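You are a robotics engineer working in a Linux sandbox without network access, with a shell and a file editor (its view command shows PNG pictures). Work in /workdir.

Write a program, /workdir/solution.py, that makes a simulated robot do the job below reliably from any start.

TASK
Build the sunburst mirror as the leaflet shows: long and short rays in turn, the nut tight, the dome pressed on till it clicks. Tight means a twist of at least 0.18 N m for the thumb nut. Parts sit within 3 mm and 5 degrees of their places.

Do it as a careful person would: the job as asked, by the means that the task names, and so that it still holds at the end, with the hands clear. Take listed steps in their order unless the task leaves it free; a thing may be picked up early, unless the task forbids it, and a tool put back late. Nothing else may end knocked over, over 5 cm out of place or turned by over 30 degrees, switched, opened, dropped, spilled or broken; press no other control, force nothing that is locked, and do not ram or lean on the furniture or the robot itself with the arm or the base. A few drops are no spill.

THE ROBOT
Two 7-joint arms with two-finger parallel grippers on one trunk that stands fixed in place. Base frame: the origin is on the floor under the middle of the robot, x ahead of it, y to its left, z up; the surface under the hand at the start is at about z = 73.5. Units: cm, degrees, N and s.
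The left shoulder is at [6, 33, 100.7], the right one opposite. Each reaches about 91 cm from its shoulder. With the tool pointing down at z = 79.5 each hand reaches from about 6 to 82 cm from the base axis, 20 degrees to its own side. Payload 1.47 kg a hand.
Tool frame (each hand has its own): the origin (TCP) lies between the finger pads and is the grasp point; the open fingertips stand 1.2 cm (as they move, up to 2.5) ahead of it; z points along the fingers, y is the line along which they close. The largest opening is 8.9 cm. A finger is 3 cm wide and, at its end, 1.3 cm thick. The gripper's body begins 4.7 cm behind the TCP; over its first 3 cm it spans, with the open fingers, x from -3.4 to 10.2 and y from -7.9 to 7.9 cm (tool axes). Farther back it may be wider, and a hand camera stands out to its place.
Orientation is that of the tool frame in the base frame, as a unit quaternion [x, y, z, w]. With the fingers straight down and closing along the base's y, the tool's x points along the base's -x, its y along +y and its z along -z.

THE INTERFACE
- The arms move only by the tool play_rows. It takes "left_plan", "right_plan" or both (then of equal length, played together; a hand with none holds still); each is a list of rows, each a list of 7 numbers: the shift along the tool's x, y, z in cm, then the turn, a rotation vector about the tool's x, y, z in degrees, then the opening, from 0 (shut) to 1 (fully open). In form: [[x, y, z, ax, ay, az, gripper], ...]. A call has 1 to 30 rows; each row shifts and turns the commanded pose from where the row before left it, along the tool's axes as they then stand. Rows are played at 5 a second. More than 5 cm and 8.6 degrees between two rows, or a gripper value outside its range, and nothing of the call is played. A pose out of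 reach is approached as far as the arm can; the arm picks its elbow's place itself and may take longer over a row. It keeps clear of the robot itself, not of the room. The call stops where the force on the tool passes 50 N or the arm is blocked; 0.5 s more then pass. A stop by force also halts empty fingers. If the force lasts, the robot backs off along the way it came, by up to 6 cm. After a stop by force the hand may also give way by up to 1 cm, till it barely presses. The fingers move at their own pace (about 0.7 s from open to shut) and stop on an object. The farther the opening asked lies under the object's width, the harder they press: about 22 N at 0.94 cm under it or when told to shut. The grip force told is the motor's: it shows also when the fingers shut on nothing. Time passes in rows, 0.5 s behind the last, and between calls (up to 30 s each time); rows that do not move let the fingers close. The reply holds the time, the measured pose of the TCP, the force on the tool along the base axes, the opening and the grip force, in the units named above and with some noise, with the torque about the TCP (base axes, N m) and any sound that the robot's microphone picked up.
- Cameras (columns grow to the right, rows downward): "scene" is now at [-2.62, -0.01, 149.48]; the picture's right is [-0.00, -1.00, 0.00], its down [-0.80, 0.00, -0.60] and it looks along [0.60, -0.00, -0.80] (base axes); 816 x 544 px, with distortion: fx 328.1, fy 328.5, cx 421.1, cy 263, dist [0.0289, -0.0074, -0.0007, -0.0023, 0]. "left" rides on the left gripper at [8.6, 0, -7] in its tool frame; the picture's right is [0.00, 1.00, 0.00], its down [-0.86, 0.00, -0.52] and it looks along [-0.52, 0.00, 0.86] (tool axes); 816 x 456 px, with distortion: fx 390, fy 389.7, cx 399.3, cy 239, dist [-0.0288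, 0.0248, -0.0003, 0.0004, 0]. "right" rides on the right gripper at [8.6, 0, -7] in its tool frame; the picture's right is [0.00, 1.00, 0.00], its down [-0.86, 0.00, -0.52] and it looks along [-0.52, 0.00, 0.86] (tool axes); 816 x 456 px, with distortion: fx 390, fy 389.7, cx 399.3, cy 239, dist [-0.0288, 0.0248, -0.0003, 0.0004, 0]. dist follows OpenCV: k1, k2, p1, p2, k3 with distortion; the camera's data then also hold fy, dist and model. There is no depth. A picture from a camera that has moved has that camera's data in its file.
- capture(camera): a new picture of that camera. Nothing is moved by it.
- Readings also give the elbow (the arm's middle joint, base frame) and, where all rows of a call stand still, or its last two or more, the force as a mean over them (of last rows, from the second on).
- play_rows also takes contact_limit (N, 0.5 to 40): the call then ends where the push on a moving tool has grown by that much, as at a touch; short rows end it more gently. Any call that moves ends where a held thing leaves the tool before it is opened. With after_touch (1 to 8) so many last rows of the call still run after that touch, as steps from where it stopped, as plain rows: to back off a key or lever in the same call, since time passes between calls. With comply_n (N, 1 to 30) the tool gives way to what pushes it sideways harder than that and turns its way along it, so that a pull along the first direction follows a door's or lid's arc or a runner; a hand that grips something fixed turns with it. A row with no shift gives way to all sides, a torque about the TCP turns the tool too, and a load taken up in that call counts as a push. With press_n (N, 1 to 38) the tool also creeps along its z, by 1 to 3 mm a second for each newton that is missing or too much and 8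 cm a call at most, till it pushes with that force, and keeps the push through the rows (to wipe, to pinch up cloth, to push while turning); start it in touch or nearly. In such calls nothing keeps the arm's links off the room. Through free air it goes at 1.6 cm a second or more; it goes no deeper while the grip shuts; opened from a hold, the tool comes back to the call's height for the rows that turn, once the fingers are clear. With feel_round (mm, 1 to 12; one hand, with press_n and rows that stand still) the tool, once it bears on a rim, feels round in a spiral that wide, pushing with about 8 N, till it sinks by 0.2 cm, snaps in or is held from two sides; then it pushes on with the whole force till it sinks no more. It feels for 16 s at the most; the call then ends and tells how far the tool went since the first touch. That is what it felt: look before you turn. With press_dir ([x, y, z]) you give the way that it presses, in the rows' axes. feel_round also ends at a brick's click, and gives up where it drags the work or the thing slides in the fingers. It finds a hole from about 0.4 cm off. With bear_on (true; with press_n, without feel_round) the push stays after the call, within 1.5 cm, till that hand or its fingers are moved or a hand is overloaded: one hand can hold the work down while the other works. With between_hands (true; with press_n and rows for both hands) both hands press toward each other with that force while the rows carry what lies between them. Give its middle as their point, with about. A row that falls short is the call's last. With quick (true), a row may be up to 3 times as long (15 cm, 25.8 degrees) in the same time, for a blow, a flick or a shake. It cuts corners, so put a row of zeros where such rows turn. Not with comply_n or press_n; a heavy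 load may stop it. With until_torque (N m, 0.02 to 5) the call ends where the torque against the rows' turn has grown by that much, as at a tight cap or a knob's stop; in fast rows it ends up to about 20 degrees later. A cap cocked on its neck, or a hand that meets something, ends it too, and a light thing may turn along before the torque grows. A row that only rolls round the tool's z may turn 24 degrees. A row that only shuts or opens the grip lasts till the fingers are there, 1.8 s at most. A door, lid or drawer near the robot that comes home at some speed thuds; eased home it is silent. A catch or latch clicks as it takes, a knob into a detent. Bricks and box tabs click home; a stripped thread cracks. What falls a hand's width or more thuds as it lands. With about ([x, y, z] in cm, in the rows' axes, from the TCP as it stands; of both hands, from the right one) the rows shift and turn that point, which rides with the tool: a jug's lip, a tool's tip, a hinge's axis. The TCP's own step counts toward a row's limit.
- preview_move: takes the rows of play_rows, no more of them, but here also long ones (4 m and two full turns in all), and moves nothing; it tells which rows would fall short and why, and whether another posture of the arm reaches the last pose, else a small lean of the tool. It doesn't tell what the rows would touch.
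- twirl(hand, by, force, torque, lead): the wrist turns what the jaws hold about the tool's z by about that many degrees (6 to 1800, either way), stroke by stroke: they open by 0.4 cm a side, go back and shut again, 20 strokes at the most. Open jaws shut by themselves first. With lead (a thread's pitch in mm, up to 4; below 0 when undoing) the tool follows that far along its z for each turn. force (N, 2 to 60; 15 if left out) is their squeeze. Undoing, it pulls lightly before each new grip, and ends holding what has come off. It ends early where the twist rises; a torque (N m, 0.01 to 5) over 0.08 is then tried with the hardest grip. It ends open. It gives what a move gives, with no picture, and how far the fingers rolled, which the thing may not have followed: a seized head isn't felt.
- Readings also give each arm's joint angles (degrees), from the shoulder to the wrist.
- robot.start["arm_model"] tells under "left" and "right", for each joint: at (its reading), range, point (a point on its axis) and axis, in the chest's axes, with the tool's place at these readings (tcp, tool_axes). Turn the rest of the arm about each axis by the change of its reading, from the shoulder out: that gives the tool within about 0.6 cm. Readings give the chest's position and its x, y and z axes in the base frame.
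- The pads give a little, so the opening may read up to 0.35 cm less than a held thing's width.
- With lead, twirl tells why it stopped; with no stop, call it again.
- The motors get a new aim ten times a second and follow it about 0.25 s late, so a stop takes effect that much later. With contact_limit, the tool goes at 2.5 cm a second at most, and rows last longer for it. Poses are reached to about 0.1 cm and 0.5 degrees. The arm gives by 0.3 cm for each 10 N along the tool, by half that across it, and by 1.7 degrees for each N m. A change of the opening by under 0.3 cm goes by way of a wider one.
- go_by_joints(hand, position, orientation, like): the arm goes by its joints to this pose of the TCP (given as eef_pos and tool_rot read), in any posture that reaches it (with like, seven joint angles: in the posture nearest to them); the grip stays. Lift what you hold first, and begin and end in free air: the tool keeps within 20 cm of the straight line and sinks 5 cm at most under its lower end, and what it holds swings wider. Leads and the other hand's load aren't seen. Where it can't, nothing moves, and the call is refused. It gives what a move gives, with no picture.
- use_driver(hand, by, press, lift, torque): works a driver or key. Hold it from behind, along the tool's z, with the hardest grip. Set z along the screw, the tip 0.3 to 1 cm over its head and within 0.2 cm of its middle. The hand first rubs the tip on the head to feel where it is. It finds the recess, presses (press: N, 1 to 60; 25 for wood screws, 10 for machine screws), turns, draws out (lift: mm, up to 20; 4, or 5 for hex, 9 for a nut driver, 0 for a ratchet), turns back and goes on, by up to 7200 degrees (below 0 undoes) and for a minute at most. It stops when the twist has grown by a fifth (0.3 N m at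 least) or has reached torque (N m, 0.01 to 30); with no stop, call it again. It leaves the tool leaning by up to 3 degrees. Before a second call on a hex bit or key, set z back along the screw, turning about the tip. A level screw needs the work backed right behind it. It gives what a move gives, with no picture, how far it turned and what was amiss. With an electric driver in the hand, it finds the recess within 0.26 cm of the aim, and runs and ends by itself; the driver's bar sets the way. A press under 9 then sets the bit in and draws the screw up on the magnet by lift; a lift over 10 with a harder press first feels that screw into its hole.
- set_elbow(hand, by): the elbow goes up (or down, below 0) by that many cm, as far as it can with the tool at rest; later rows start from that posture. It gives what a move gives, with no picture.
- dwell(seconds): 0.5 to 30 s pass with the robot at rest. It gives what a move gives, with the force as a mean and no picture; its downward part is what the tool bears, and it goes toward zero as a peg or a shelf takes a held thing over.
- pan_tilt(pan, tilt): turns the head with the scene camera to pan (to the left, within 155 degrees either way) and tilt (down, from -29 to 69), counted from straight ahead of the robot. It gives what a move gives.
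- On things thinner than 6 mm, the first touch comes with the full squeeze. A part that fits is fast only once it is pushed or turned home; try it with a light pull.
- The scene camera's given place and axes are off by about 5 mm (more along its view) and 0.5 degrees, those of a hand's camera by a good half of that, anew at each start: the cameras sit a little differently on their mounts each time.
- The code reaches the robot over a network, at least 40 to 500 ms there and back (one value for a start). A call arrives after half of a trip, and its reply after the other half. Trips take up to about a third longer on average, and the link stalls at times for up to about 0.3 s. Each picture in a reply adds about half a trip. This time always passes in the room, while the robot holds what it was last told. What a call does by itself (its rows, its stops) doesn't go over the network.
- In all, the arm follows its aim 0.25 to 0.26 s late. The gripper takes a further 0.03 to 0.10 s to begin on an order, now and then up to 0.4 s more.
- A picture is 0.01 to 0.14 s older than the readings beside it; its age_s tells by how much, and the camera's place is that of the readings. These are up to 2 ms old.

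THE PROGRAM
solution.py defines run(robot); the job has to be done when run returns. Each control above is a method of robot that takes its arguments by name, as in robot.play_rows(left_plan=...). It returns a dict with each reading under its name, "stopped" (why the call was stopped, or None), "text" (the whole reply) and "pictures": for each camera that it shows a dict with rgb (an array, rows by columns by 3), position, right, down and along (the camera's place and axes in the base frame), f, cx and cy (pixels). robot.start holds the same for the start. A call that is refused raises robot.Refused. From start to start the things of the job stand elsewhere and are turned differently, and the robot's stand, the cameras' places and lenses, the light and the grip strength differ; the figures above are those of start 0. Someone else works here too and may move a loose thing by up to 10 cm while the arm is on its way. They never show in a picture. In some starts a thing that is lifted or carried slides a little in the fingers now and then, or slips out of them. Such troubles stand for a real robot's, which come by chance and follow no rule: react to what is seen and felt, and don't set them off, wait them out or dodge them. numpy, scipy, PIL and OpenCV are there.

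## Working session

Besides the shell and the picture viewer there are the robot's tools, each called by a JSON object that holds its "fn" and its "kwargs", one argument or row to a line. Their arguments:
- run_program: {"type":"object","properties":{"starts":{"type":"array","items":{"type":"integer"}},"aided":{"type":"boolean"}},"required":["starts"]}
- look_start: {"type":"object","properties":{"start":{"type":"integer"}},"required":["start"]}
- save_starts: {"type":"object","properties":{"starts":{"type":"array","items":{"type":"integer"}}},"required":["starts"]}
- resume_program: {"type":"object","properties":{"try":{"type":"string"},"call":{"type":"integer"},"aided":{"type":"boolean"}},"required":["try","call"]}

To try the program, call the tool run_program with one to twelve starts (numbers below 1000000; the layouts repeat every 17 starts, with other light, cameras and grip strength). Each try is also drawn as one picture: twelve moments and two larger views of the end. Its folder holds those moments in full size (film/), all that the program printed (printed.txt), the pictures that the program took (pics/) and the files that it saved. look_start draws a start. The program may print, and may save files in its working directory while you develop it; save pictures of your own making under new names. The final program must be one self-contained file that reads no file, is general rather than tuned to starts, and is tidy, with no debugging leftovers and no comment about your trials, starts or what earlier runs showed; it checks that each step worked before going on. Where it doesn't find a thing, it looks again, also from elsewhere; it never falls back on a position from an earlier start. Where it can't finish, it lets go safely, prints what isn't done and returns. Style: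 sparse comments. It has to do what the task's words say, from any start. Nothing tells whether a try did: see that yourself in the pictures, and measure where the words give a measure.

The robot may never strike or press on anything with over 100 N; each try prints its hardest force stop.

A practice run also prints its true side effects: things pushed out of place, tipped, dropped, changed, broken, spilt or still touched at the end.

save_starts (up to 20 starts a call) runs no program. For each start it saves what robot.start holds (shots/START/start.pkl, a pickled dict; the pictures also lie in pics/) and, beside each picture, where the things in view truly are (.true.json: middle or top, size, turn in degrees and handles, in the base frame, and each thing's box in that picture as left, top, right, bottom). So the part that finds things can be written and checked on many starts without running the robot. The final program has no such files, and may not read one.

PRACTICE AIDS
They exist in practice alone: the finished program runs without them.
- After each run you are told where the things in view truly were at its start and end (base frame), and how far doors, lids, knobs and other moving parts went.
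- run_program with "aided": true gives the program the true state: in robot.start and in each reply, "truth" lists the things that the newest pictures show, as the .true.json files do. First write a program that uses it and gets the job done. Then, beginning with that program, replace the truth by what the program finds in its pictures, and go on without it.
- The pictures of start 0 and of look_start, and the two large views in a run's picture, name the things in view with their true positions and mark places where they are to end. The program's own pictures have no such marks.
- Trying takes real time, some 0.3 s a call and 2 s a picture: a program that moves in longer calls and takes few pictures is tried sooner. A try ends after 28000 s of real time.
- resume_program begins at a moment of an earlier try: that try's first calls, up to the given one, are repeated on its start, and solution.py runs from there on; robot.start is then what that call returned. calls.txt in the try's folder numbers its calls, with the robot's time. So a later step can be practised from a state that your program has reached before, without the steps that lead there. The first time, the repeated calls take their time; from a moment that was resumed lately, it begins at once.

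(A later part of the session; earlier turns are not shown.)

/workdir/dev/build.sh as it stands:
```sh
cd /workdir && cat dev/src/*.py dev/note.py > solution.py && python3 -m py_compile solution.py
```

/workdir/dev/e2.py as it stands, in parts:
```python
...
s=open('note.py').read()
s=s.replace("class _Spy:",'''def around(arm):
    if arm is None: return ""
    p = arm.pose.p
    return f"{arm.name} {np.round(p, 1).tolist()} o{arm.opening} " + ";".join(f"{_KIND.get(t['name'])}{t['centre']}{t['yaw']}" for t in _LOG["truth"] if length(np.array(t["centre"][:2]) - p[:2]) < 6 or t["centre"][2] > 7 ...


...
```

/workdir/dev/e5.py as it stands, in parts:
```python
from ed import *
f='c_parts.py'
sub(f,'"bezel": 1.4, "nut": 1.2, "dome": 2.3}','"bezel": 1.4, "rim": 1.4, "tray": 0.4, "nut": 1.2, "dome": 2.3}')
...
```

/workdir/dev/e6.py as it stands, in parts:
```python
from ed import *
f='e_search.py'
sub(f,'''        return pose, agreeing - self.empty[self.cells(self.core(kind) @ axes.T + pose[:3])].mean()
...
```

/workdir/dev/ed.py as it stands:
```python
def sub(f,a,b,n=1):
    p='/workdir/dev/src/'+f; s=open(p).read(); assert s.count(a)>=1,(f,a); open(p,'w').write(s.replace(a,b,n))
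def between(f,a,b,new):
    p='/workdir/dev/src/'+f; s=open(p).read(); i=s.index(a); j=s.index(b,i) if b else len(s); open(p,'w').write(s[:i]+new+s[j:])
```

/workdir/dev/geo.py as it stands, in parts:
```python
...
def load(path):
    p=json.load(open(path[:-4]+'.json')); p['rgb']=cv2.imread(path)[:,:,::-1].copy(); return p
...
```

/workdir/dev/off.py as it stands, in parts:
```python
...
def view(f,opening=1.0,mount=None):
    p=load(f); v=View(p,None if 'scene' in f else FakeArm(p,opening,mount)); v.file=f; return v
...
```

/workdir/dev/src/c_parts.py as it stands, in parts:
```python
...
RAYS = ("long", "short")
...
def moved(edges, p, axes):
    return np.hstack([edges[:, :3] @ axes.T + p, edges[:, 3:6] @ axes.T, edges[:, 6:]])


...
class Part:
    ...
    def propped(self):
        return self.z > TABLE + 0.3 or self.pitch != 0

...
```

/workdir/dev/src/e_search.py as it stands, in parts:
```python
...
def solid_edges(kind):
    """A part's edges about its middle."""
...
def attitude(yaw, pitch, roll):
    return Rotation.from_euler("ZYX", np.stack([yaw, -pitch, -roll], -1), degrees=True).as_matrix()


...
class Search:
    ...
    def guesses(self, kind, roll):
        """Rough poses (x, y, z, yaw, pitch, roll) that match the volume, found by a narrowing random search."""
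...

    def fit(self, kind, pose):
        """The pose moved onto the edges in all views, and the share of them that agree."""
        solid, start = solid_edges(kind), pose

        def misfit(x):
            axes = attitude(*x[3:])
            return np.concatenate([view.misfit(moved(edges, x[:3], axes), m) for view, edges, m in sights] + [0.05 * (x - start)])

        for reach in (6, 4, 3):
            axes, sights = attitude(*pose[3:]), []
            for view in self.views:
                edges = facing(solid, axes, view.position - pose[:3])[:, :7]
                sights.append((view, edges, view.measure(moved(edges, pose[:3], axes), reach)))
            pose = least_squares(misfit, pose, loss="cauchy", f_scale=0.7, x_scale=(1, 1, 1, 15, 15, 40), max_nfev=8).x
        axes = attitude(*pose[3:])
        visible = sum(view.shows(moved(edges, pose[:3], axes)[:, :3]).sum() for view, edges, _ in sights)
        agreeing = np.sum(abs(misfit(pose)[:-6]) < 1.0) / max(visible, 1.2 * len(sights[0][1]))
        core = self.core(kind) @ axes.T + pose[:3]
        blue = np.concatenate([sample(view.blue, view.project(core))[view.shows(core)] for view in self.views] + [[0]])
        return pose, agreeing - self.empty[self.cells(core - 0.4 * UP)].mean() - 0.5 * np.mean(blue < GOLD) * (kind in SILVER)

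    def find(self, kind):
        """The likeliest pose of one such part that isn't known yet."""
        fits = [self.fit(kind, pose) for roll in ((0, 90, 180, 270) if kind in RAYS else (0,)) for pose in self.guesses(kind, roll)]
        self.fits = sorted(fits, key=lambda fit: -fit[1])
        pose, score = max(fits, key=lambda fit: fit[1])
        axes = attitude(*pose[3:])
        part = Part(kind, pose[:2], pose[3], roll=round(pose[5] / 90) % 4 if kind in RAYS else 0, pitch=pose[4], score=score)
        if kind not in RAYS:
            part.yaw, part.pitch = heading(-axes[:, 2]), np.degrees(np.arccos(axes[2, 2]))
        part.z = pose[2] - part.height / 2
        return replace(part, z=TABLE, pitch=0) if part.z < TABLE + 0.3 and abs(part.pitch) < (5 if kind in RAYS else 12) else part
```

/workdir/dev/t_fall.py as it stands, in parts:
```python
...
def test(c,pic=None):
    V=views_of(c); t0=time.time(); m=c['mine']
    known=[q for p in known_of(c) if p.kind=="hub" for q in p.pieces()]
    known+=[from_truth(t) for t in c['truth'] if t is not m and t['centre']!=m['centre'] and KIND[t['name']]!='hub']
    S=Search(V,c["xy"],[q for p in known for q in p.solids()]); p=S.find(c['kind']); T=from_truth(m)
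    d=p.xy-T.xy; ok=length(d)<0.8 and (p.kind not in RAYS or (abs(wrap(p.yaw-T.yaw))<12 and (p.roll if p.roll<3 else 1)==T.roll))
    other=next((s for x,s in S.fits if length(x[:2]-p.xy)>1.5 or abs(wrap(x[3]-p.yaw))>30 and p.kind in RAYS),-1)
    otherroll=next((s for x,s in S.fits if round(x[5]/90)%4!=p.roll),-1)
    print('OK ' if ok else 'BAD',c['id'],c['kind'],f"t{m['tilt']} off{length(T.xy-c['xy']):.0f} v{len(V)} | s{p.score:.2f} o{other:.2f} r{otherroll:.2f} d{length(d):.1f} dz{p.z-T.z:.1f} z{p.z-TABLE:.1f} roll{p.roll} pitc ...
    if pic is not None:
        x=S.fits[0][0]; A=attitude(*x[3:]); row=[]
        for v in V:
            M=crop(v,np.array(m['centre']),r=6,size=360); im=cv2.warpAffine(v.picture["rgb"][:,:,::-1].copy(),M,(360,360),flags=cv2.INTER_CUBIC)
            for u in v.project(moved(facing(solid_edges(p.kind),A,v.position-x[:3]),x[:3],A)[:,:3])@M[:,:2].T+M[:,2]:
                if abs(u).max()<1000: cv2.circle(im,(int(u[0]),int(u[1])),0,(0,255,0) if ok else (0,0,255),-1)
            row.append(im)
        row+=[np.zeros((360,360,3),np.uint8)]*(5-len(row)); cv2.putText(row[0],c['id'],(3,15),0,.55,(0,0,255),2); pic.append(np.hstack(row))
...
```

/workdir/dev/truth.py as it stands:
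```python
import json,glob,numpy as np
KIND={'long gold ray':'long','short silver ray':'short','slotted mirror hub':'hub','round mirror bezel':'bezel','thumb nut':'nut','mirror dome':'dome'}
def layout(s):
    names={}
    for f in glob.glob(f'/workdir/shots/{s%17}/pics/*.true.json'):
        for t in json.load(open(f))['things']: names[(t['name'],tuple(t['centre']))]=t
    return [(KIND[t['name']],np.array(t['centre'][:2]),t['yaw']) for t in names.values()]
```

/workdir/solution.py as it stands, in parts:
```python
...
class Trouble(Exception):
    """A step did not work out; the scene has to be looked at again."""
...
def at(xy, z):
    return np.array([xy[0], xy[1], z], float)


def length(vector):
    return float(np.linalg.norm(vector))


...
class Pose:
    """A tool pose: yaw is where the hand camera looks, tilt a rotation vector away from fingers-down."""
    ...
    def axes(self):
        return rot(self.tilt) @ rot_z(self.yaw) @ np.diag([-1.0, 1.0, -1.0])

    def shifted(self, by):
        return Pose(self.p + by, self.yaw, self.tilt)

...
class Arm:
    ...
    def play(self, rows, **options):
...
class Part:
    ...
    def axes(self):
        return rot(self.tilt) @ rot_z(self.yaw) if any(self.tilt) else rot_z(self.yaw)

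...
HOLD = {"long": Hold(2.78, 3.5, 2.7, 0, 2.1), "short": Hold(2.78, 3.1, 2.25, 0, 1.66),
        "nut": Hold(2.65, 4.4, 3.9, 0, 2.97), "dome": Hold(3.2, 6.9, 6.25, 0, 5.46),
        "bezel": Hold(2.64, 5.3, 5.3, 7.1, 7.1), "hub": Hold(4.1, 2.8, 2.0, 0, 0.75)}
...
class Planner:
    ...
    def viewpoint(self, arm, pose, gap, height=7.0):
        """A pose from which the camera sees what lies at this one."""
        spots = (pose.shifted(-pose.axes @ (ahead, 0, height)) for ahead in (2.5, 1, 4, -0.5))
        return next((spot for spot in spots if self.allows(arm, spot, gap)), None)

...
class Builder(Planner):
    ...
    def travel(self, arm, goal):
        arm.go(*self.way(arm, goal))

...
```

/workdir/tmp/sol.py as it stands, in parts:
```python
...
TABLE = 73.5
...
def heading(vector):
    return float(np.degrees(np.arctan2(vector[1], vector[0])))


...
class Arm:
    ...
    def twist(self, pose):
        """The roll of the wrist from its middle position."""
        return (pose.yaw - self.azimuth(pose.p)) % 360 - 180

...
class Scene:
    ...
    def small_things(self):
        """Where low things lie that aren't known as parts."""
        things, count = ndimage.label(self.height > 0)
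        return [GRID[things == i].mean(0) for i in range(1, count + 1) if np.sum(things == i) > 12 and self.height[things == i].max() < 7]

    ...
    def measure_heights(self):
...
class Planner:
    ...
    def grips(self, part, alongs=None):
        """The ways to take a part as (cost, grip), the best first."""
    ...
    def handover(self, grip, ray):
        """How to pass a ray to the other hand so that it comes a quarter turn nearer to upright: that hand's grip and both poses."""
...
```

```bash
cd /workdir/dev; cat > e7.py <<'E'
from ed import *
f='e_search.py'
sub(f,'def fit(self, kind, pose):','def fit(self, kind, pose, resting=False):')
sub(f,'''        solid, start = solid_edges(kind), pose
''','''        solid, start = solid_edges(kind), pose
        free = [0, 1, 3] if resting else list(range(6))

        def whole(x):
            pose = start.copy()
            pose[free] = x
            return pose
''')
sub(f,'''            axes = attitude(*x[3:])
            return np.concatenate([view.misfit(moved(edges, x[:3], axes), m) for view, edges, m in sights] + [0.05 * (x - start)])
''','''            p, axes = whole(x)[:3], attitude(*whole(x)[3:])
            return np.concatenate([view.misfit(moved(edges, p, axes), m) for view, edges, m in sights] + [0.05 * (whole(x) - start)])
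''')
sub(f,'for reach in (6, 4, 3):','for reach in (6, 4, 2):')
sub(f,'pose = least_squares(misfit, pose, loss="cauchy", f_scale=0.7, x_scale=(1, 1, 1, 15, 15, 40), max_nfev=8).x','pose = whole(least_squares(misfit, pose[free], loss="cauchy", f_scale=0.7, x_scale=np.take((1, 1, 1, 15, 15, 40), free), max_nfev=8).x)')
sub(f,'abs(misfit(pose)[:-6])','abs(misfit(pose[free])[:-6])')
between(f,'    def find(self','','''    def find(self, kind):
        """The likeliest place of one such part that isn't known yet."""
        rolls = range(4 if kind in RAYS else 1)
        fits = [self.fit(kind, pose) for roll in rolls for pose in self.guesses(kind, 90 * roll)]
        pose, score = max(fits, key=lambda fit: fit[1])
        heights = [Part(kind, pose[:2], roll=roll).height for roll in rolls]
        rests = [self.fit(kind, np.array([*pose[:2], TABLE + heights[roll] / 2, pose[3], 0, 90 * roll]), True) for roll in rolls]
        roll = int(np.argmax([fit[1] for fit in rests]))
        self.fits = sorted(fits, key=lambda fit: -fit[1]); self.rests = np.array([r[1] for r in rests])
        if rests[roll][1] > score - 0.1 and pose[2] < TABLE + heights[roll] / 2 + 0.45:
            pose, score = rests[roll]
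            return Part(kind, pose[:2], pose[3], score=score, roll=roll)
        normal = attitude(*pose[3:])[:, 2]
        if kind in RAYS:
            part = Part(kind, pose[:2], pose[3], score=score, roll=round(pose[5] / 90) % 4, pitch=pose[4])
        else:
            part = Part(kind, pose[:2], heading(-normal), score=score, pitch=np.degrees(np.arccos(normal[2])))
        return replace(part, z=pose[2] - part.height / 2)
''')
sub('c_parts.py','return self.z > TABLE + 0.3 or self.pitch != 0','return self.z > TABLE + 0.3 or self.pitch != 0')
E
python3 e7.py; sed -i 's/r{otherroll:.2f}/r{otherroll:.2f} rest{S.rests.max():.2f}/' t_fall.py; export OMP_NUM_THREADS=1 OPENBLAS_NUM_THREADS=1; (python3 t_fall.py all 0 > ../tmp/f0.txt 2>&1 &) ; timeout 570 python3 t_fall.py all 1 > ../tmp/f1.txt 2>&1;  cat ../tmp/f0.txt ../tmp/f1.txt | grep -c OK; cat ../tmp/f0.txt ../tmp/f1.txt | grep -v OK;  cat ../tmp/f0.txt ../tmp/f1.txt | grep OK | sort -t'|' -k2 | head -8; echo; cat ../tmp/f0.txt ../tmp/f1.txt | grep -E " z-?0\.[0-7]" | grep -vE " t(0|90|180) .*pitch0 "
```

```text
93
BAD 2.20 long t180 off27 v5 | s0.23 o-0.04 r0.25 rest0.23 d46.9 dz0.0 z0.0 roll3 pitch0 12s
BAD 8.9 long t40 off1 v5 | s0.32 o0.04 r0.30 rest-0.73 d0.1 dz-0.6 z1.7 roll1 pitch13 13s
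BAD 8.3 short t47 off7 v5 | s0.47 o0.25 r0.27 rest-0.83 d0.2 dz-0.4 z1.6 roll3 pitch-13 10s
BAD 8.7 short t22 off3 v5 | s0.47 o-0.17 r-0.17 rest-0.76 d0.0 dz0.6 z2.2 roll2 pitch15 11s
OK  12.18 dome t180 off8 v5 | s0.25 o-1.00 r-1.00 rest-0.21 d0.3 dz0.1 z0.1 roll0 pitch9 4s
OK  15.15 dome t22 off7 v5 | s0.37 o-1.00 r-1.00 rest-0.73 d0.6 dz-1.2 z0.8 roll0 pitch14 5s
OK  14.6 nut t180 off0 v5 | s0.42 o-0.66 r-1.00 rest0.32 d0.1 dz0.2 z0.2 roll0 pitch7 4s
OK  11.18 bezel t17 off1 v5 | s0.43 o-1.00 r-1.00 rest-0.67 d0.1 dz0.1 z2.4 roll0 pitch18 5s
OK  15.2 short t90 off3 v5 | s0.50 o0.31 r0.53 rest0.50 d0.0 dz0.0 z0.0 roll1 pitch0 13s
OK  15.9 short t90 off1 v5 | s0.50 o0.32 r0.49 rest0.50 d0.1 dz0.0 z0.0 roll1 pitch0 13s
OK  12.7 short t90 off6 v5 | s0.51 o0.03 r0.40 rest-0.78 d0.1 dz0.1 z1.3 roll1 pitch1 10s
OK  0.8 short t90 off7 v5 | s0.51 o0.04 r0.46 rest0.40 d0.1 dz0.1 z0.1 roll3 pitch-1 13s

OK  2.16 short t90 off7 v5 | s0.63 o0.26 r0.46 rest0.30 d0.1 dz0.1 z0.1 roll3 pitch1 13s
OK  8.11 dome t19 off4 v5 | s0.66 o-1.00 r-1.00 rest-0.07 d0.1 dz-0.1 z0.7 roll0 pitch23 4s
OK  11.9 short t24 off2 v5 | s0.64 o-0.16 r0.47 rest-0.06 d0.1 dz-0.4 z0.6 roll0 pitch-15 13s
OK  11.14 dome t180 off9 v5 | s0.66 o-1.00 r-1.00 rest-0.06 d0.1 dz0.6 z0.6 roll0 pitch5 4s
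OK  12.16 short t10 off7 v5 | s0.67 o0.28 r0.55 rest0.24 d0.1 dz-0.1 z0.5 roll0 pitch-9 11s
OK  0.8 short t90 off7 v5 | s0.51 o0.04 r0.46 rest0.40 d0.1 dz0.1 z0.1 roll3 pitch-1 13s
OK  2.19 dome t180 off7 v5 | s0.71 o-1.00 r-1.00 rest0.03 d0.1 dz0.6 z0.6 roll0 pitch6 4s
OK  7.0 long t90 off3 v5 | s0.65 o0.43 r0.56 rest0.44 d0.1 dz-0.0 z0.3 roll1 pitch-6 12s
OK  11.1 short t5 off5 v5 | s0.65 o0.20 r0.52 rest0.26 d0.0 dz-0.1 z0.6 roll0 pitch-4 11s
OK  11.7 long t170 off3 v5 | s0.68 o0.24 r0.62 rest0.36 d0.0 dz0.1 z0.6 roll2 pitch-9 13s
OK  12.18 dome t180 off8 v5 | s0.25 o-1.00 r-1.00 rest-0.21 d0.3 dz0.1 z0.1 roll0 pitch9 4s
OK  14.6 nut t180 off0 v5 | s0.42 o-0.66 r-1.00 rest0.32 d0.1 dz0.2 z0.2 roll0 pitch7 4s
OK  15.4 nut t30 off2 v5 | s0.99 o0.04 r-1.00 rest0.41 d0.1 dz0.0 z0.7 roll0 pitch30 5s
```

```bash
cd /workdir/dev; cat > e8.py <<'E'
from ed import *
f='e_search.py'
sub(f,'free = [0, 1, 3] if resting else list(range(6))','free = 4 if resting else 6')
sub(f,'''        def whole(x):
            pose = start.copy()
            pose[free] = x
            return pose

''','')
between(f,'            p, axes = whole(x)','        for reach in (6','''            axes = attitude(*x[3:], *start[free:])
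            prior = (x - start[:free]) * np.array((0.05, 0.05, 20 if resting else 0.05, 0.05, 0.05, 0.05))[:free]
            return np.concatenate([view.misfit(moved(edges, x[:3], axes), m) for view, edges, m in sights] + [prior])

''')
between(f,'            pose = whole(least_squares','        axes = attitude(*pose[3:])\n        visible','''            pose[:free] = least_squares(misfit, pose[:free], loss="cauchy", f_scale=0.7, x_scale=(1, 1, 1, 15, 15, 40)[:free], max_nfev=8).x
''')
sub(f,'solid, start = solid_edges(kind), pose\n','solid, start, pose = solid_edges(kind), pose, pose.copy()\n')
sub(f,'misfit(pose[free])[:-6]','misfit(pose[:free])[:-free]')
between(f,'        heights = [Part','','''        if kind in RAYS:
            part = Part(kind, pose[:2], pose[3], score=score, roll=round(pose[5] / 90) % 4, pitch=pose[4])
        else:
            normal = attitude(*pose[3:])[:, 2]
            part = Part(kind, pose[:2], heading(-normal), score=score, pitch=np.degrees(np.arccos(normal[2])))
        part.z = pose[2] - part.height / 2
        heights = [replace(part, roll=roll).height for roll in rolls]
        rests = [self.fit(kind, np.array([*pose[:2], TABLE + heights[roll] / 2, pose[3], 0, 90 * roll]), True) for roll in rolls]
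        roll = int(np.argmax([fit[1] for fit in rests]))
        self.fits = sorted(fits, key=lambda fit: -fit[1]); self.rests = np.array([r[1] for r in rests])
        level = part.z < TABLE + 0.3 and abs(part.pitch) < (4 if kind in RAYS else 12)
        if level or (part.z < TABLE + 0.7 and rests[roll][1] > score - 0.05):
            return Part(kind, rests[roll][0][:2], rests[roll][0][3], score=score, roll=roll)
        return part
''')
E
python3 e8.py; python3 t_fall.py 2.16 0.8 15.7 15.2 14.6 7.0 11.7 | cut -c1-120; cat > x4.py <<'E'


_bring = Builder.bring
_X = {"rng": None, "n": {}}


def _dropping(self, arm, yaw, height):
    if _X["rng"] is None:
        _X["rng"] = np.random.default_rng(int(abs(self.robot.start["left_eef_pos"][0] * 1000)))
    rng, kind = _X["rng"], arm.grip.kind
    done = _X["n"].get(kind, 0)
    if done < (2 if kind in RAYS else 1) and rng.random() < (0.3 if kind in RAYS else 0.5):
        _X["n"][kind] = done + 1
        hub = self.scene.hub
        goal = self.viewpoint(arm, Pose(at(hub.xy, TABLE + arm.grip.offset[2]), yaw), 4.0, height)
        d = goal.p - arm.aim.p; d[2] = 0; d /= length(d)
        self.travel(arm, goal.shifted(-d * rng.uniform(3, 11)))
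        step = (arm.aim.axes.T @ d * rng.uniform(0.3, 2.0)).tolist(); wide = 3.0 if kind == "bezel" else HOLD[kind].wide + 1
        arm.play([step + [0, 0, 0, arm.gap]] * 2 + [step + [0, 0, 0, wide]] * 2 + [[0] * 6 + [wide]] * 3); arm.aim = arm.pose; arm.gap = wide
        raise Trouble("TESTDROP " + kind)
    return _bring(self, arm, yaw, height)


Builder.bring = _dropping
E
sed -i 's/line += f" | true {np.round(place(t) - truth.xy, 2).tolist()} z {t\[.centre.\]\[2\]} yaw {t\[.yaw.\]}"/line += f" | true {np.round(place(t) - truth.xy, 2).tolist()} z {t['"'centre'"'][2]} yaw {t['"'yaw'"']} t{t.get('"'tilt'"')}"/' note.py; grep -n "| true" note.py; cd ..; sh dev/build.sh; cat dev/x4.py >> solution.py; python3 -m py_compile solution.py; python3 -m pyflakes solution.py 2>&1 | head
```

```text
OK  2.16 short t90 off7 v5 | s0.63 o0.26 r0.46 rest0.61 d0.1 dz0.0 z0.0 roll3 pitch0 12s
OK  0.8 short t90 off7 v5 | s0.51 o0.04 r0.46 rest0.50 d0.1 dz0.0 z0.0 roll3 pitch0 10s
OK  15.7 short t90 off3 v5 | s0.52 o0.26 r0.52 rest0.53 d0.1 dz0.0 z0.0 roll1 pitch0 8s
OK  15.2 short t90 off3 v5 | s0.53 o0.31 r0.53 rest0.50 d0.0 dz0.0 z0.0 roll1 pitch0 11s
OK  14.6 nut t180 off0 v5 | s0.42 o-0.66 r-1.00 rest0.40 d0.0 dz0.0 z0.0 roll0 pitch0 4s
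OK  7.0 long t90 off3 v5 | s0.65 o0.43 r0.56 rest0.50 d0.1 dz-0.0 z0.3 roll1 pitch-6 11s
OK  11.7 long t170 off3 v5 | s0.68 o0.24 r0.62 rest0.44 d0.0 dz0.1 z0.6 roll2 pitch-9 9s
22:            line += f" | true {np.round(place(t) - truth.xy, 2).tolist()} z {t['centre'][2]} yaw {t['yaw']} t{t.get('tilt')}"
python3.13: No module named pyflakes
```

```bash
cd /workdir/dev; cat > t_hand.py <<'E'
from off import *
import sol
class FakeRobot:
    def __init__(s,n): s.start=pickle.load(open(f'../shots/{n}/start.pkl','rb'))
for n in (3,7,14):
    b=Builder(FakeRobot(n)); sc=b.scene=pickle.load(open(f'../tmp/scene{n}.pkl','rb')); sc.measure_heights()
    print(n,[np.round(x) for x in sc.small_things()])
    for ray in sc.parts:
        if ray.kind not in RAYS or np.random.rand()<0.6: continue
        ray.roll=np.random.randint(1,4); t0=time.time(); out=[]
        for _,g in b.grips(ray,(1.4 if ray.roll%2 else .8,)):
            p=b.handover(g,ray)
            out.append((g.arm.name[0],g.turn,p and (np.round(p[1].p).tolist(),round(g.arm.twist(p[1])),round(p[0].arm.twist(p[2])),round(length(p[1].p-p[2].p),1))))
        print(' ',ray.kind,ray.roll,out,f'{time.time()-t0:.1f}s'); ray.roll=0
E
python3 t_hand.py; cat > lint.py <<'E'
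import ast,builtins,sys,re
src=open(sys.argv[1]).read(); tree=ast.parse(src)
names={n.id for n in ast.walk(tree) if isinstance(n,ast.Name) and isinstance(n.ctx,ast.Store)}|{n.name for n in ast.walk(tree) if isinstance(n,(ast.FunctionDef,ast.ClassDef))}|{a.arg for n in ast.walk(tree) if isinstance(n,ast.arguments) for a in n.args+n.kwonlyargs+[x for x in (n.vararg,n.kwarg) if x]}|{(a.asname or a.name) for n in ast.walk(tree) if isinstance(n,(ast.Import,ast.ImportFrom)) for a in n.names}|{n.name for n in ast.walk(tree) if isinstance(n,ast.ExceptHandler)}
print('undefined',{n.id for n in ast.walk(tree) if isinstance(n,ast.Name) and n.id not in names and not hasattr(builtins,n.id)})
defs={n.name for n in ast.walk(tree) if isinstance(n,ast.FunctionDef)}; stores={n.attr for n in ast.walk(tree) if isinstance(n,ast.Attribute) and isinstance(n.ctx,ast.Store)}
print('unknown attrs',{n.attr for n in ast.walk(tree) if isinstance(n,ast.Attribute) and ast.unparse(n.value) in ('self','arm','scene','self.scene','hub','part','view','grip','pose') and n.attr not in defs|stores|names})
print('unused',[d for d in defs|{t.id for n in tree.body if isinstance(n,ast.Assign) for t in n.targets if isinstance(t,ast.Name)} if len(re.findall(r'\b'+d+r'\b',src))<2])
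E
python3 lint.py ../solution.py
```

```text
3 [array([ 48., -47.]), array([ 56., -47.]), array([ 64., -48.]), array([ 71., -55.]), array([ 71., -48.])]
  short 3 [('l', 0, ([45.0, -1.0, 81.0], -114, -12, 4.5)), ('l', 180, ([45.0, -2.0, 81.0], 41, -38, 4.5)), ('r', 0, ([43.0, -4.0, 81.0], -38, 41, 4.5))] 1.4s
  long 2 [('l', 180, ([45.0, -2.0, 81.0], 42, -39, 4.4))] 0.6s
  long 1 [('l', 0, ([43.0, 4.0, 81.0], 38, -41, 4.4))] 0.5s
  short 3 [('l', 0, ([45.0, -1.0, 81.0], -114, -12, 4.5)), ('r', 0, ([43.0, -4.0, 81.0], -38, 41, 4.5)), ('r', 180, ([42.0, 2.0, 81.0], 111, 11, 4.5))] 0.8s
7 [array([ 33., -51.]), array([ 33., -43.]), array([ 33., -34.]), array([ 41., -43.]), array([ 41., -52.]), array([ 40., -34.]), array([ 48., -43.]), array([ 56., -51.]), array([ 56., -43.]), array([ 60., -63.])]
  short 2 [('r', 0, ([43.0, -4.0, 81.0], -37, 40, 4.5)), ('l', 0, ([43.0, 4.0, 81.0], 37, -40, 4.5)), ('l', 180, ([45.0, -2.0, 81.0], 42, -39, 4.5))] 1.5s
  long 2 [('l', 0, ([43.0, 4.0, 81.0], 37, -40, 4.4)), ('l', 180, ([45.0, -2.0, 81.0], 42, -39, 4.4)), ('r', 180, ([45.0, 2.0, 81.0], -42, 39, 4.4))] 2.2s
  short 1 [('l', 180, ([42.0, -2.0, 81.0], -111, -11, 4.5)), ('r', 180, ([45.0, 2.0, 81.0], -41, 38, 4.5)), ('r', 0, ([45.0, 1.0, 81.0], 114, 12, 4.5))] 1.0s
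14 [array([ 33., -53.]), array([ 32., -44.]), array([ 40., -61.]), array([ 40., -45.]), array([ 48., -53.]), array([ 55., -53.]), array([ 55., -61.])]
  short 3 [('r', 180, ([42.0, -4.0, 81.0], 116, 16, 4.5)), ('l', 180, ([45.0, -2.0, 81.0], 41, -38, 4.5)), ('r', 0, ([43.0, -4.0, 81.0], -38, 41, 4.5))] 1.6s
  long 3 [('l', 0, ([45.0, -1.0, 81.0], -113, -12, 4.4))] 0.2s
  short 3 [('r', 180, ([42.0, -4.0, 81.0], 116, 16, 4.5)), ('l', 180, ([45.0, -2.0, 81.0], 41, -38, 4.5)), ('l', 0, ([45.0, -1.0, 81.0], -114, -12, 4.5))] 0.7s
  long 3 [('l', 0, ([45.0, -1.0, 81.0], -113, -12, 4.4)), ('l', 180, ([45.0, -2.0, 81.0], 41, -38, 4.4))] 0.7s
  long 1 [('l', 180, ([42.0, -2.0, 81.0], -111, -11, 4.4)), ('r', 0, ([45.0, -5.0, 81.0], 119, 18, 4.4)), ('l', 0, ([49.0, -2.0, 81.0], 39, -32, 4.4)), ('r', 180, ([51.0, -4.0, 81.0], -32, 39, 4.4))] 1.5s
undefined set()
unknown attrs {'copy'}
unused ['__post_init__', '__getattr__']
```

{"fn": "run_program", "kwargs": {
  "starts": [19,25,28,29,31,32,24,17],
  "aided": true
}}

```text
start 19: the program ran to its end; ended at 2577 s after 930 calls; force stops 0; side effects: none; picture: runs/026_start19/film.png
truly, at the start (base frame, cm): slotted mirror hub middle [50.1, 0.9, 74.9], turned 168.0 degrees; long gold ray middle [34.4, -3.4, 74.2], turned -134.0 degrees; short silver ray middle [66.3, -3.2, 74.2], turned -14.0 degrees; long gold ray middle [37.5, 39.7, 74.2], turned 75.0 degrees; short silver ray middle [62.1, -14.4, 74.2], turned -86.0 degrees; long gold ray middle [41.6, 23.1, 74.2], turned -91.0 degrees; short silver ray middle [32.5, -40.6, 74.2], turned -152.0 degrees; long gold ray middle [70.3, 4.9, 74.2], turned -22.0 degrees; short silver ray middle [54.3, -17.1, 74.2], turned 106.0 degrees; long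 gold ray middle [66.3, 15.4, 74.2], turned -32.0 degrees; short silver ray middle [46.2, -27.5, 74.2], turned -162.0 degrees; long gold ray middle [37.1, 8.2, 74.2], turned 52.0 degrees; short silver ray middle [61.8, -28.5, 74.2], turned -63.0 degrees; round mirror bezel middle [53.0, 34.2, 74.2], turned -12.0 degrees; thumb nut middle [46.3, -44.5, 74.1], turned -173.0 degrees; mirror dome middle [42.7, -18.5, 74.6], turned 147.0 degrees
truly, at the end (base frame, cm): slotted mirror hub middle [50.4, 0.6, 74.9], turned 165.0 degrees; long gold ray middle [42.1, -1.8, 74.2], turned -163.0 degrees; short silver ray middle [43.6, 2.3, 74.2], turned 166.0 degrees; long gold ray middle [56.4, -5.4, 74.2], turned -44.0 degrees; short silver ray middle [45.5, -4.4, 74.2], turned -134.0 degrees; long gold ray middle [48.2, -7.8, 74.2], turned -104.0 degrees; short silver ray middle [52.2, -6.1, 74.2], turned -75.0 degrees; long gold ray middle [58.6, 2.9, 74.2], turned 16.0 degrees; short silver ray middle [48.5, 7.3, 74.2], turned 107.0 degrees; long gold ray middle [52.4, 8.9, 74.2], turned 77.0 degrees; short silver ray middle [57.1, -1.2, 74.2], turned -14.0 degrees; long gold ray middle [44.2, 6.5, 74.2], turned 137.0 degrees; short silver ray middle [55.2, 5.5, 74.2], turned 47.0 degrees; round mirror bezel middle [50.4, 0.6, 75.6], turned -51.0 degrees; mirror dome middle [50.4, 0.6, 76.6], turned 170.0 degrees; black mirror tile middle [37.8, -54.8, 74.2], turned 80.0 degrees
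the left arm was stopped in row 18 (left hand): the held thing left the tool; the commanded pose is now the measured one
TESTDROP short
TESTDROP short
the short is not in the fingers
the nut doesn't come tight

start 25: the program ran to its end; ended at 1400 s after 533 calls; force stops 0; side effects: none; picture: runs/026_start25/film.png
truly, at the start (base frame, cm): slotted mirror hub middle [44.0, 3.0, 74.9], turned -90.0 degrees; long gold ray middle [42.3, 17.0, 74.2], turned -67.0 degrees; short silver ray middle [39.2, -8.9, 74.2], turned -3.0 degrees; long gold ray middle [37.7, 43.8, 74.2], turned -63.0 degrees; short silver ray middle [34.5, -41.2, 74.2], turned 45.0 degrees; long gold ray middle [34.8, 26.8, 74.2], turned 170.0 degrees; short silver ray middle [44.9, -34.5, 74.2], turned -10.0 degrees; long gold ray middle [57.0, 19.6, 74.2], turned -176.0 degrees; short silver ray middle [55.5, -37.6, 74.2], turned -15.0 degrees; long gold ray middle [31.9, 9.8, 74.2], turned 140.0 degrees; short silver ray middle [48.2, -13.8, 74.2], turned 9.0 degrees; long gold ray middle [57.1, -5.6, 74.2], turned 89.0 degrees; short silver ray middle [38.1, -25.5, 74.2], turned 12.0 degrees; round mirror bezel middle [60.1, 31.0, 74.2], turned 14.0 degrees; thumb nut middle [33.4, -15.2, 74.1], turned 115.0 degrees; mirror dome middle [47.7, -23.7, 74.6], turned -14.0 degrees
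truly, at the end (base frame, cm): slotted mirror hub middle [48.1, -4.6, 74.9], turned -91.0 degrees; long gold ray middle [55.6, -0.5, 74.2], turned 29.0 degrees; short silver ray middle [29.6, -7.4, 74.2], turned -75.0 degrees; long gold ray middle [37.7, 43.8, 74.2], turned -63.0 degrees; short silver ray middle [34.5, -41.2, 74.2], turned 45.0 degrees; long gold ray middle [48.0, -13.2, 74.2], turned -91.0 degrees; short silver ray middle [44.9, -34.5, 74.2], turned -10.0 degrees; long gold ray middle [40.7, -8.8, 74.2], turned -150.0 degrees; short silver ray middle [55.5, -37.6, 74.2], turned -15.0 degrees; long gold ray middle [45.9, 4.4, 74.5], turned 176.0 degrees; short silver ray middle [54.3, -25.5, 74.2], turned 100.0 degrees; long gold ray middle [55.4, -9.1, 74.2], turned -32.0 degrees; short silver ray middle [38.1, -25.5, 74.2], turned 12.0 degrees; round mirror bezel middle [60.1, 31.0, 74.2], turned 14.0 degrees; thumb nut middle [32.0, -17.8, 74.1], turned -156.0 degrees; mirror dome middle [47.7, -23.7, 74.6], turned -14.0 degrees
TESTDROP long
TESTDROP long
the fingers missed the nut
the long is not where it was
the fingers missed the long
the long is not where it was
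the long is not where it was
the fingers missed the long
the long is not where it was
the fingers missed the long
the long is not where it was
Not done: long ray, long ray, short ray, short ray, short ray, short ray, short ray, short ray, bezel, nut, dome, tightening the nut, the dome's click

start 28: the program ran to its end; ended at 2413 s after 916 calls; force stops 0; side effects: none; picture: runs/026_start28/film.png
truly, at the start (base frame, cm): slotted mirror hub middle [42.5, 7.8, 74.9], turned -108.0 degrees; long gold ray middle [52.9, 44.2, 74.2], turned 95.0 degrees; short silver ray middle [44.6, -27.7, 74.2], turned 73.0 degrees; long gold ray middle [54.9, 20.2, 74.2], turned -24.0 degrees; short silver ray middle [57.9, -16.9, 74.2], turned -27.0 degrees; long gold ray middle [53.6, 2.7, 74.2], turned 77.0 degrees; short silver ray middle [39.5, -20.6, 74.2], turned -177.0 degrees; long gold ray middle [41.3, 27.3, 74.2], turned 68.0 degrees; short silver ray middle [40.9, -7.2, 74.2], turned 151.0 degrees; long gold ray middle [67.4, 26.7, 74.2], turned 45.0 degrees; short silver ray middle [60.2, -37.3, 74.2], turned -56.0 degrees; long gold ray middle [62.7, 46.7, 74.2], turned -102.0 degrees; short silver ray middle [36.8, -29.4, 74.2], turned -48.0 degrees; round mirror bezel middle [40.7, 41.6, 74.2], turned 159.0 degrees; thumb nut middle [64.1, -27.4, 74.1], turned 122.0 degrees; mirror dome middle [61.9, 7.6, 74.6], turned -82.0 degrees
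truly, at the end (base frame, cm): slotted mirror hub middle [44.7, 4.0, 74.9], turned -111.0 degrees; long gold ray middle [43.3, 12.5, 74.2], turned 100.0 degrees; short silver ray middle [42.2, -2.5, 74.2], turned -111.0 degrees; long gold ray middle [51.2, 9.5, 74.2], turned 40.0 degrees; short silver ray middle [47.1, 10.5, 74.2], turned 70.0 degrees; long gold ray middle [52.7, 1.1, 74.2], turned -20.0 degrees; short silver ray middle [40.2, 9.4, 74.2], turned 130.0 degrees; long gold ray middle [38.0, -1.3, 74.2], turned -141.0 degrees; short silver ray middle [37.8, 2.9, 74.2], turned -171.0 degrees; long gold ray middle [46.0, -4.4, 74.2], turned -81.0 degrees; short silver ray middle [51.5, 5.2, 74.2], turned 10.0 degrees; long gold ray middle [36.6, 7.1, 74.2], turned 159.0 degrees; short silver ray middle [49.0, -1.4, 74.2], turned -51.0 degrees; round mirror bezel middle [44.7, 4.0, 75.6], turned -122.0 degrees; mirror dome middle [44.7, 4.0, 76.6], turned -89.0 degrees; black mirror tile middle [37.8, -44.8, 74.2], turned 80.0 degrees
TESTDROP long
TESTDROP long
TESTDROP short
the fingers met something above the short
TESTDROP short
the fingers missed the short
TESTDROP bezel
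TESTDROP nut
the left arm was out of reach

start 29: the program ran to its end; ended at 1751 s after 665 calls; force stops 0; side effects: none; picture: runs/026_start29/film.png
truly, at the start (base frame, cm): slotted mirror hub middle [50.9, 9.5, 74.9], turned -88.0 degrees; long gold ray middle [47.9, 21.1, 74.2], turned -26.0 degrees; short silver ray middle [55.4, 0.6, 74.2], turned -5.0 degrees; long gold ray middle [41.5, 8.2, 74.2], turned -83.0 degrees; short silver ray middle [44.3, -5.3, 74.2], turned 7.0 degrees; long gold ray middle [44.5, 30.5, 74.2], turned -164.0 degrees; short silver ray middle [64.2, -3.1, 74.2], turned 98.0 degrees; long gold ray middle [70.0, 24.7, 74.2], turned 119.0 degrees; short silver ray middle [53.6, -20.1, 74.2], turned -87.0 degrees; long gold ray middle [60.5, 27.2, 74.2], turned 129.0 degrees; short silver ray middle [62.0, 12.0, 74.2], turned 93.0 degrees; long gold ray middle [69.3, 37.7, 74.2], turned -79.0 degrees; short silver ray middle [61.6, -13.2, 74.2], turned -93.0 degrees; round mirror bezel middle [49.5, 43.0, 74.2], turned 23.0 degrees; thumb nut middle [64.1, -25.5, 74.1], turned -129.0 degrees; mirror dome middle [48.1, -29.4, 74.6], turned -67.0 degrees
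truly, at the end (base frame, cm): slotted mirror hub middle [52.1, 2.2, 74.9], turned -88.0 degrees; long gold ray middle [52.4, -6.3, 74.2], turned -87.0 degrees; short silver ray middle [44.7, -18.7, 74.2], turned 113.0 degrees; long gold ray middle [46.1, 1.4, 75.3], turned -161.0 degrees; short silver ray middle [39.1, -13.5, 74.2], turned 92.0 degrees; long gold ray middle [59.3, 6.8, 74.2], turned 33.0 degrees; short silver ray middle [58.3, -26.4, 74.2], turned 99.0 degrees; long gold ray middle [59.6, -1.8, 74.2], turned -27.0 degrees; short silver ray middle [53.6, -20.1, 74.2], turned -87.0 degrees; long gold ray middle [51.9, 10.8, 74.2], turned 91.0 degrees; short silver ray middle [60.6, 21.3, 74.2], turned -73.0 degrees; long gold ray middle [69.3, 37.7, 74.2], turned -79.0 degrees; short silver ray middle [59.3, -17.0, 74.2], turned 108.0 degrees; round mirror bezel middle [49.5, 43.0, 74.2], turned 23.0 degrees; thumb nut middle [64.1, -25.5, 74.1], turned -129.0 degrees; mirror dome middle [48.1, -29.4, 74.6], turned -67.0 degrees
the left arm was stopped in row 10 (left hand): the held thing left the tool; the commanded pose is now the measured one
the parts in question can't be moved
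TESTDROP long
TESTDROP long
the fingers missed the short
the parts in question can't be moved
the parts in question can't be moved
the parts in question can't be moved
the parts in question can't be moved
the parts in question can't be moved
the parts in question can't be moved
the parts in question can't be moved
the parts in question can't be moved
Not done: long ray, long ray, short ray, short ray, short ray, short ray, short ray, short ray, bezel, nut, dome, tightening the nut, the dome's click

start 31: the program ran to its end; ended at 2025 s after 790 calls; force stops 0; side effects: none; picture: runs/026_start31/film.png
truly, at the start (base frame, cm): slotted mirror hub middle [36.7, 9.8, 74.9], turned -12.0 degrees; long gold ray middle [38.5, 26.5, 74.2], turned -140.0 degrees; short silver ray middle [38.4, -3.1, 74.2], turned 20.0 degrees; long gold ray middle [60.2, 14.5, 74.2], turned 25.0 degrees; short silver ray middle [39.5, -16.8, 74.2], turned 85.0 degrees; long gold ray middle [29.7, 33.2, 74.2], turned 91.0 degrees; short silver ray middle [55.9, -7.0, 74.2], turned -15.0 degrees; long gold ray middle [49.0, 16.7, 74.2], turned -73.0 degrees; short silver ray middle [49.9, 7.8, 74.2], turned -16.0 degrees; long gold ray middle [67.6, 36.0, 74.2], turned 174.0 degrees; short silver ray middle [57.9, -29.1, 74.2], turned 36.0 degrees; long gold ray middle [64.3, 25.2, 74.2], turned 87.0 degrees; short silver ray middle [43.8, -28.8, 74.2], turned 160.0 degrees; round mirror bezel middle [39.0, 46.0, 74.2], turned 91.0 degrees; thumb nut middle [47.2, -1.5, 74.1], turned -59.0 degrees; mirror dome middle [32.5, -18.6, 74.6], turned -4.0 degrees
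truly, at the end (base frame, cm): slotted mirror hub middle [39.1, 4.4, 74.9], turned -12.0 degrees; long gold ray middle [32.8, 10.1, 74.2], turned 138.0 degrees; short silver ray middle [45.9, 2.9, 74.2], turned -13.0 degrees; long gold ray middle [47.2, 7.0, 74.2], turned 18.0 degrees; short silver ray middle [39.1, 2.8, 75.5], turned -164.0 degrees; long gold ray middle [45.5, -1.4, 74.2], turned -43.0 degrees; short silver ray middle [43.7, 9.5, 74.2], turned 48.0 degrees; long gold ray middle [31.0, 1.6, 74.2], turned -161.0 degrees; short silver ray middle [36.9, 10.9, 74.2], turned 108.0 degrees; long gold ray middle [40.8, 12.7, 74.2], turned 78.0 degrees; short silver ray middle [32.3, 5.7, 74.2], turned 168.0 degrees; long gold ray middle [37.3, -4.0, 74.2], turned -102.0 degrees; short silver ray middle [41.2, -2.3, 74.2], turned -73.0 degrees; round mirror bezel middle [39.0, 46.0, 74.2], turned 91.0 degrees; thumb nut middle [51.8, -11.5, 74.1], turned 33.0 degrees; mirror dome middle [32.5, -18.6, 74.6], turned -4.0 degrees
the fingers missed the hub
TESTDROP long
TESTDROP long
TESTDROP short
TESTDROP short
the parts in question can't be moved
the parts in question can't be moved
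the parts in question can't be moved
the parts in question can't be moved
the parts in question can't be moved
the parts in question can't be moved
the parts in question can't be moved
the parts in question can't be moved
Not done: short ray, bezel, nut, dome, tightening the nut, the dome's click

start 32: the program ran to its end; ended at 4208 s after 1618 calls; force stops 0; side effects: none; picture: runs/026_start32/film.png
truly, at the start (base frame, cm): slotted mirror hub middle [56.0, 1.8, 74.9], turned 166.0 degrees; long gold ray middle [53.9, 17.4, 74.2], turned -45.0 degrees; short silver ray middle [39.2, -7.0, 74.2], turned -82.0 degrees; long gold ray middle [48.9, 25.9, 74.2], turned -10.0 degrees; short silver ray middle [68.5, -33.0, 74.2], turned 37.0 degrees; long gold ray middle [47.9, 50.1, 74.2], turned -48.0 degrees; short silver ray middle [52.7, -15.4, 74.2], turned -109.0 degrees; long gold ray middle [72.2, 14.1, 74.2], turned -95.0 degrees; short silver ray middle [63.4, -24.3, 74.2], turned 75.0 degrees; long gold ray middle [46.1, 33.5, 74.2], turned 156.0 degrees; short silver ray middle [67.2, -7.1, 74.2], turned 91.0 degrees; long gold ray middle [42.6, 9.9, 74.2], turned 46.0 degrees; short silver ray middle [46.0, -25.4, 74.2], turned -87.0 degrees; round mirror bezel middle [65.8, 40.5, 74.2], turned -43.0 degrees; thumb nut middle [56.2, -32.3, 74.1], turned -167.0 degrees; mirror dome middle [49.1, -34.7, 74.6], turned 150.0 degrees
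truly, at the end (base frame, cm): slotted mirror hub middle [55.9, 2.1, 74.9], turned 166.0 degrees; long gold ray middle [57.9, 10.4, 74.2], turned 77.0 degrees; short silver ray middle [51.0, -2.9, 74.2], turned -134.0 degrees; long gold ray middle [47.7, -0.2, 74.2], turned -164.0 degrees; short silver ray middle [57.7, -4.6, 74.2], turned -74.0 degrees; long gold ray middle [62.0, -3.9, 74.2], turned -45.0 degrees; short silver ray middle [49.1, 3.9, 74.2], turned 166.0 degrees; long gold ray middle [53.7, -6.2, 74.2], turned -104.0 degrees; short silver ray middle [62.6, 0.4, 74.2], turned -15.0 degrees; long gold ray middle [64.1, 4.4, 74.2], turned 15.0 degrees; short silver ray middle [54.0, 8.8, 74.2], turned 106.0 degrees; long gold ray middle [49.7, 8.1, 74.2], turned 136.0 degrees; short silver ray middle [60.7, 7.0, 74.2], turned 46.0 degrees; round mirror bezel middle [55.9, 2.1, 75.6], turned -71.0 degrees; thumb nut middle [55.9, 2.1, 75.9], turned 91.0 degrees; mirror dome middle [52.4, -4.3, 76.8], turned -180.0 degrees
TESTDROP long
TESTDROP long
TESTDROP short
TESTDROP short
TESTDROP nut
the right arm was stopped in row 5 (right hand): the held thing left the tool; the commanded pose is now the measured one
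the fingers missed the nut
the parts in question can't be moved
TESTDROP dome
not found: dome
the dome is not where it was
not found: dome
not found: dome
not found: dome
not found: dome
not found: dome
Not done: dome, the dome's click

start 24: the program ran to its end; ended at 1375 s after 578 calls; force stops 0; side effects: none; picture: runs/026_start24/film.png
truly, at the start (base frame, cm): slotted mirror hub middle [44.4, 19.3, 74.9], turned 94.0 degrees; long gold ray middle [52.8, 60.9, 74.2], turned -169.0 degrees; short silver ray middle [56.4, 20.6, 74.2], turned -53.0 degrees; long gold ray middle [35.3, 34.1, 74.2], turned 18.0 degrees; short silver ray middle [37.5, -22.0, 74.2], turned -118.0 degrees; long gold ray middle [32.1, 23.7, 74.2], turned 74.0 degrees; short silver ray middle [30.1, -17.5, 74.2], turned 74.0 degrees; long gold ray middle [55.6, 32.3, 74.2], turned -125.0 degrees; short silver ray middle [42.3, 0.3, 74.2], turned -171.0 degrees; long gold ray middle [53.2, 44.7, 74.2], turned 7.0 degrees; short silver ray middle [37.9, 6.5, 74.2], turned -2.0 degrees; long gold ray middle [51.3, 50.9, 74.2], turned 173.0 degrees; short silver ray middle [55.4, -10.3, 74.2], turned 112.0 degrees; round mirror bezel middle [35.5, 53.6, 74.2], turned 103.0 degrees; thumb nut middle [50.6, -25.9, 74.1], turned -155.0 degrees; mirror dome middle [55.1, 5.5, 74.6], turned 111.0 degrees
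truly, at the end (base frame, cm): slotted mirror hub middle [42.6, 14.7, 74.9], turned 94.0 degrees; long gold ray middle [52.8, 60.9, 74.2], turned -169.0 degrees; short silver ray middle [51.4, 32.1, 74.2], turned -63.0 degrees; long gold ray middle [35.6, 9.9, 74.2], turned -145.0 degrees; short silver ray middle [37.5, -22.0, 74.2], turned -118.0 degrees; long gold ray middle [34.9, 18.4, 74.2], turned 155.0 degrees; short silver ray middle [30.1, -17.5, 74.2], turned 74.0 degrees; long gold ray middle [41.9, 23.2, 74.2], turned 95.0 degrees; short silver ray middle [45.1, -4.5, 74.2], turned 157.0 degrees; long gold ray middle [49.6, 19.5, 74.2], turned 34.0 degrees; short silver ray middle [34.7, -4.2, 74.2], turned 9.0 degrees; long gold ray middle [51.3, 50.9, 74.2], turned 173.0 degrees; short silver ray middle [55.4, -10.3, 74.2], turned 112.0 degrees; round mirror bezel middle [35.2, 53.4, 74.2], turned 104.0 degrees; thumb nut middle [50.6, -25.9, 74.1], turned -155.0 degrees; mirror dome middle [44.0, -11.1, 74.6], turned -118.0 degrees
the parts in question can't be moved
the parts in question can't be moved
the short is not where it was
the parts in question can't be moved
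the parts in question can't be moved
the parts in question can't be moved
the bezel is not in the fingers
the fingers missed the short
the right arm was out of reach
the right arm was out of reach
the right arm was out of reach
the right arm was out of reach
the right arm was out of reach
the right arm was out of reach
the right arm was out of reach
the right arm was out of reach
Not done: long ray, long ray, short ray, short ray, short ray, short ray, short ray, short ray, bezel, nut, dome, tightening the nut, the dome's click

start 17: the program ran to its end; ended at 2659 s after 1138 calls; force stops 0; side effects: none; picture: runs/026_start17/film.png
truly, at the start (base frame, cm): slotted mirror hub middle [55.0, 2.2, 74.9], turned -81.0 degrees; long gold ray middle [59.9, 13.8, 74.2], turned 8.0 degrees; short silver ray middle [43.7, -17.4, 74.2], turned -112.0 degrees; long gold ray middle [47.8, 22.3, 74.2], turned 136.0 degrees; short silver ray middle [43.8, -36.8, 74.2], turned 32.0 degrees; long gold ray middle [46.8, 32.3, 74.2], turned -11.0 degrees; short silver ray middle [36.2, -27.4, 74.2], turned 90.0 degrees; long gold ray middle [56.2, 34.9, 74.2], turned -89.0 degrees; short silver ray middle [44.8, 0.7, 74.2], turned 69.0 degrees; long gold ray middle [69.7, 6.4, 74.2], turned 170.0 degrees; short silver ray middle [38.4, 2.8, 74.2], turned -68.0 degrees; long gold ray middle [76.0, 22.9, 74.2], turned -171.0 degrees; short silver ray middle [52.1, -31.9, 74.2], turned -98.0 degrees; round mirror bezel middle [70.4, 40.8, 74.2], turned -119.0 degrees; thumb nut middle [49.3, -8.6, 74.1], turned 120.0 degrees; mirror dome middle [53.0, -20.8, 74.6], turned 110.0 degrees
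truly, at the end (base frame, cm): slotted mirror hub middle [48.7, 6.2, 74.9], turned -82.0 degrees; long gold ray middle [40.8, 9.4, 74.2], turned 159.0 degrees; short silver ray middle [46.1, -0.2, 74.2], turned -111.0 degrees; long gold ray middle [47.5, 14.7, 74.2], turned 99.0 degrees; short silver ray middle [55.6, 7.2, 74.2], turned 8.0 degrees; long gold ray middle [56.6, 3.1, 74.2], turned -22.0 degrees; short silver ray middle [53.0, 0.8, 74.2], turned -51.0 degrees; long gold ray middle [55.5, 11.5, 74.2], turned 38.0 degrees; short silver ray middle [41.8, 5.3, 74.2], turned -171.0 degrees; long gold ray middle [42.1, 0.9, 74.2], turned -140.0 degrees; short silver ray middle [51.3, 12.7, 74.2], turned 69.0 degrees; long gold ray middle [50.0, -2.2, 74.2], turned -81.0 degrees; short silver ray middle [44.4, 11.7, 74.2], turned 129.0 degrees; round mirror bezel middle [48.7, 6.3, 75.6], turned -152.0 degrees; thumb nut middle [48.7, 6.2, 75.9], turned -153.0 degrees; mirror dome middle [48.7, 6.2, 76.6], turned -166.0 degrees
the hub has been moved
TESTDROP long
the fingers missed the short
TESTDROP long
the long has been moved
TESTDROP short
TESTDROP short
the left arm was stopped in row 30 (left hand): the held thing left the tool; the commanded pose is now the measured one
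TESTDROP nut
the right arm was out of reach
the right arm was out of reach
TESTDROP dome
```

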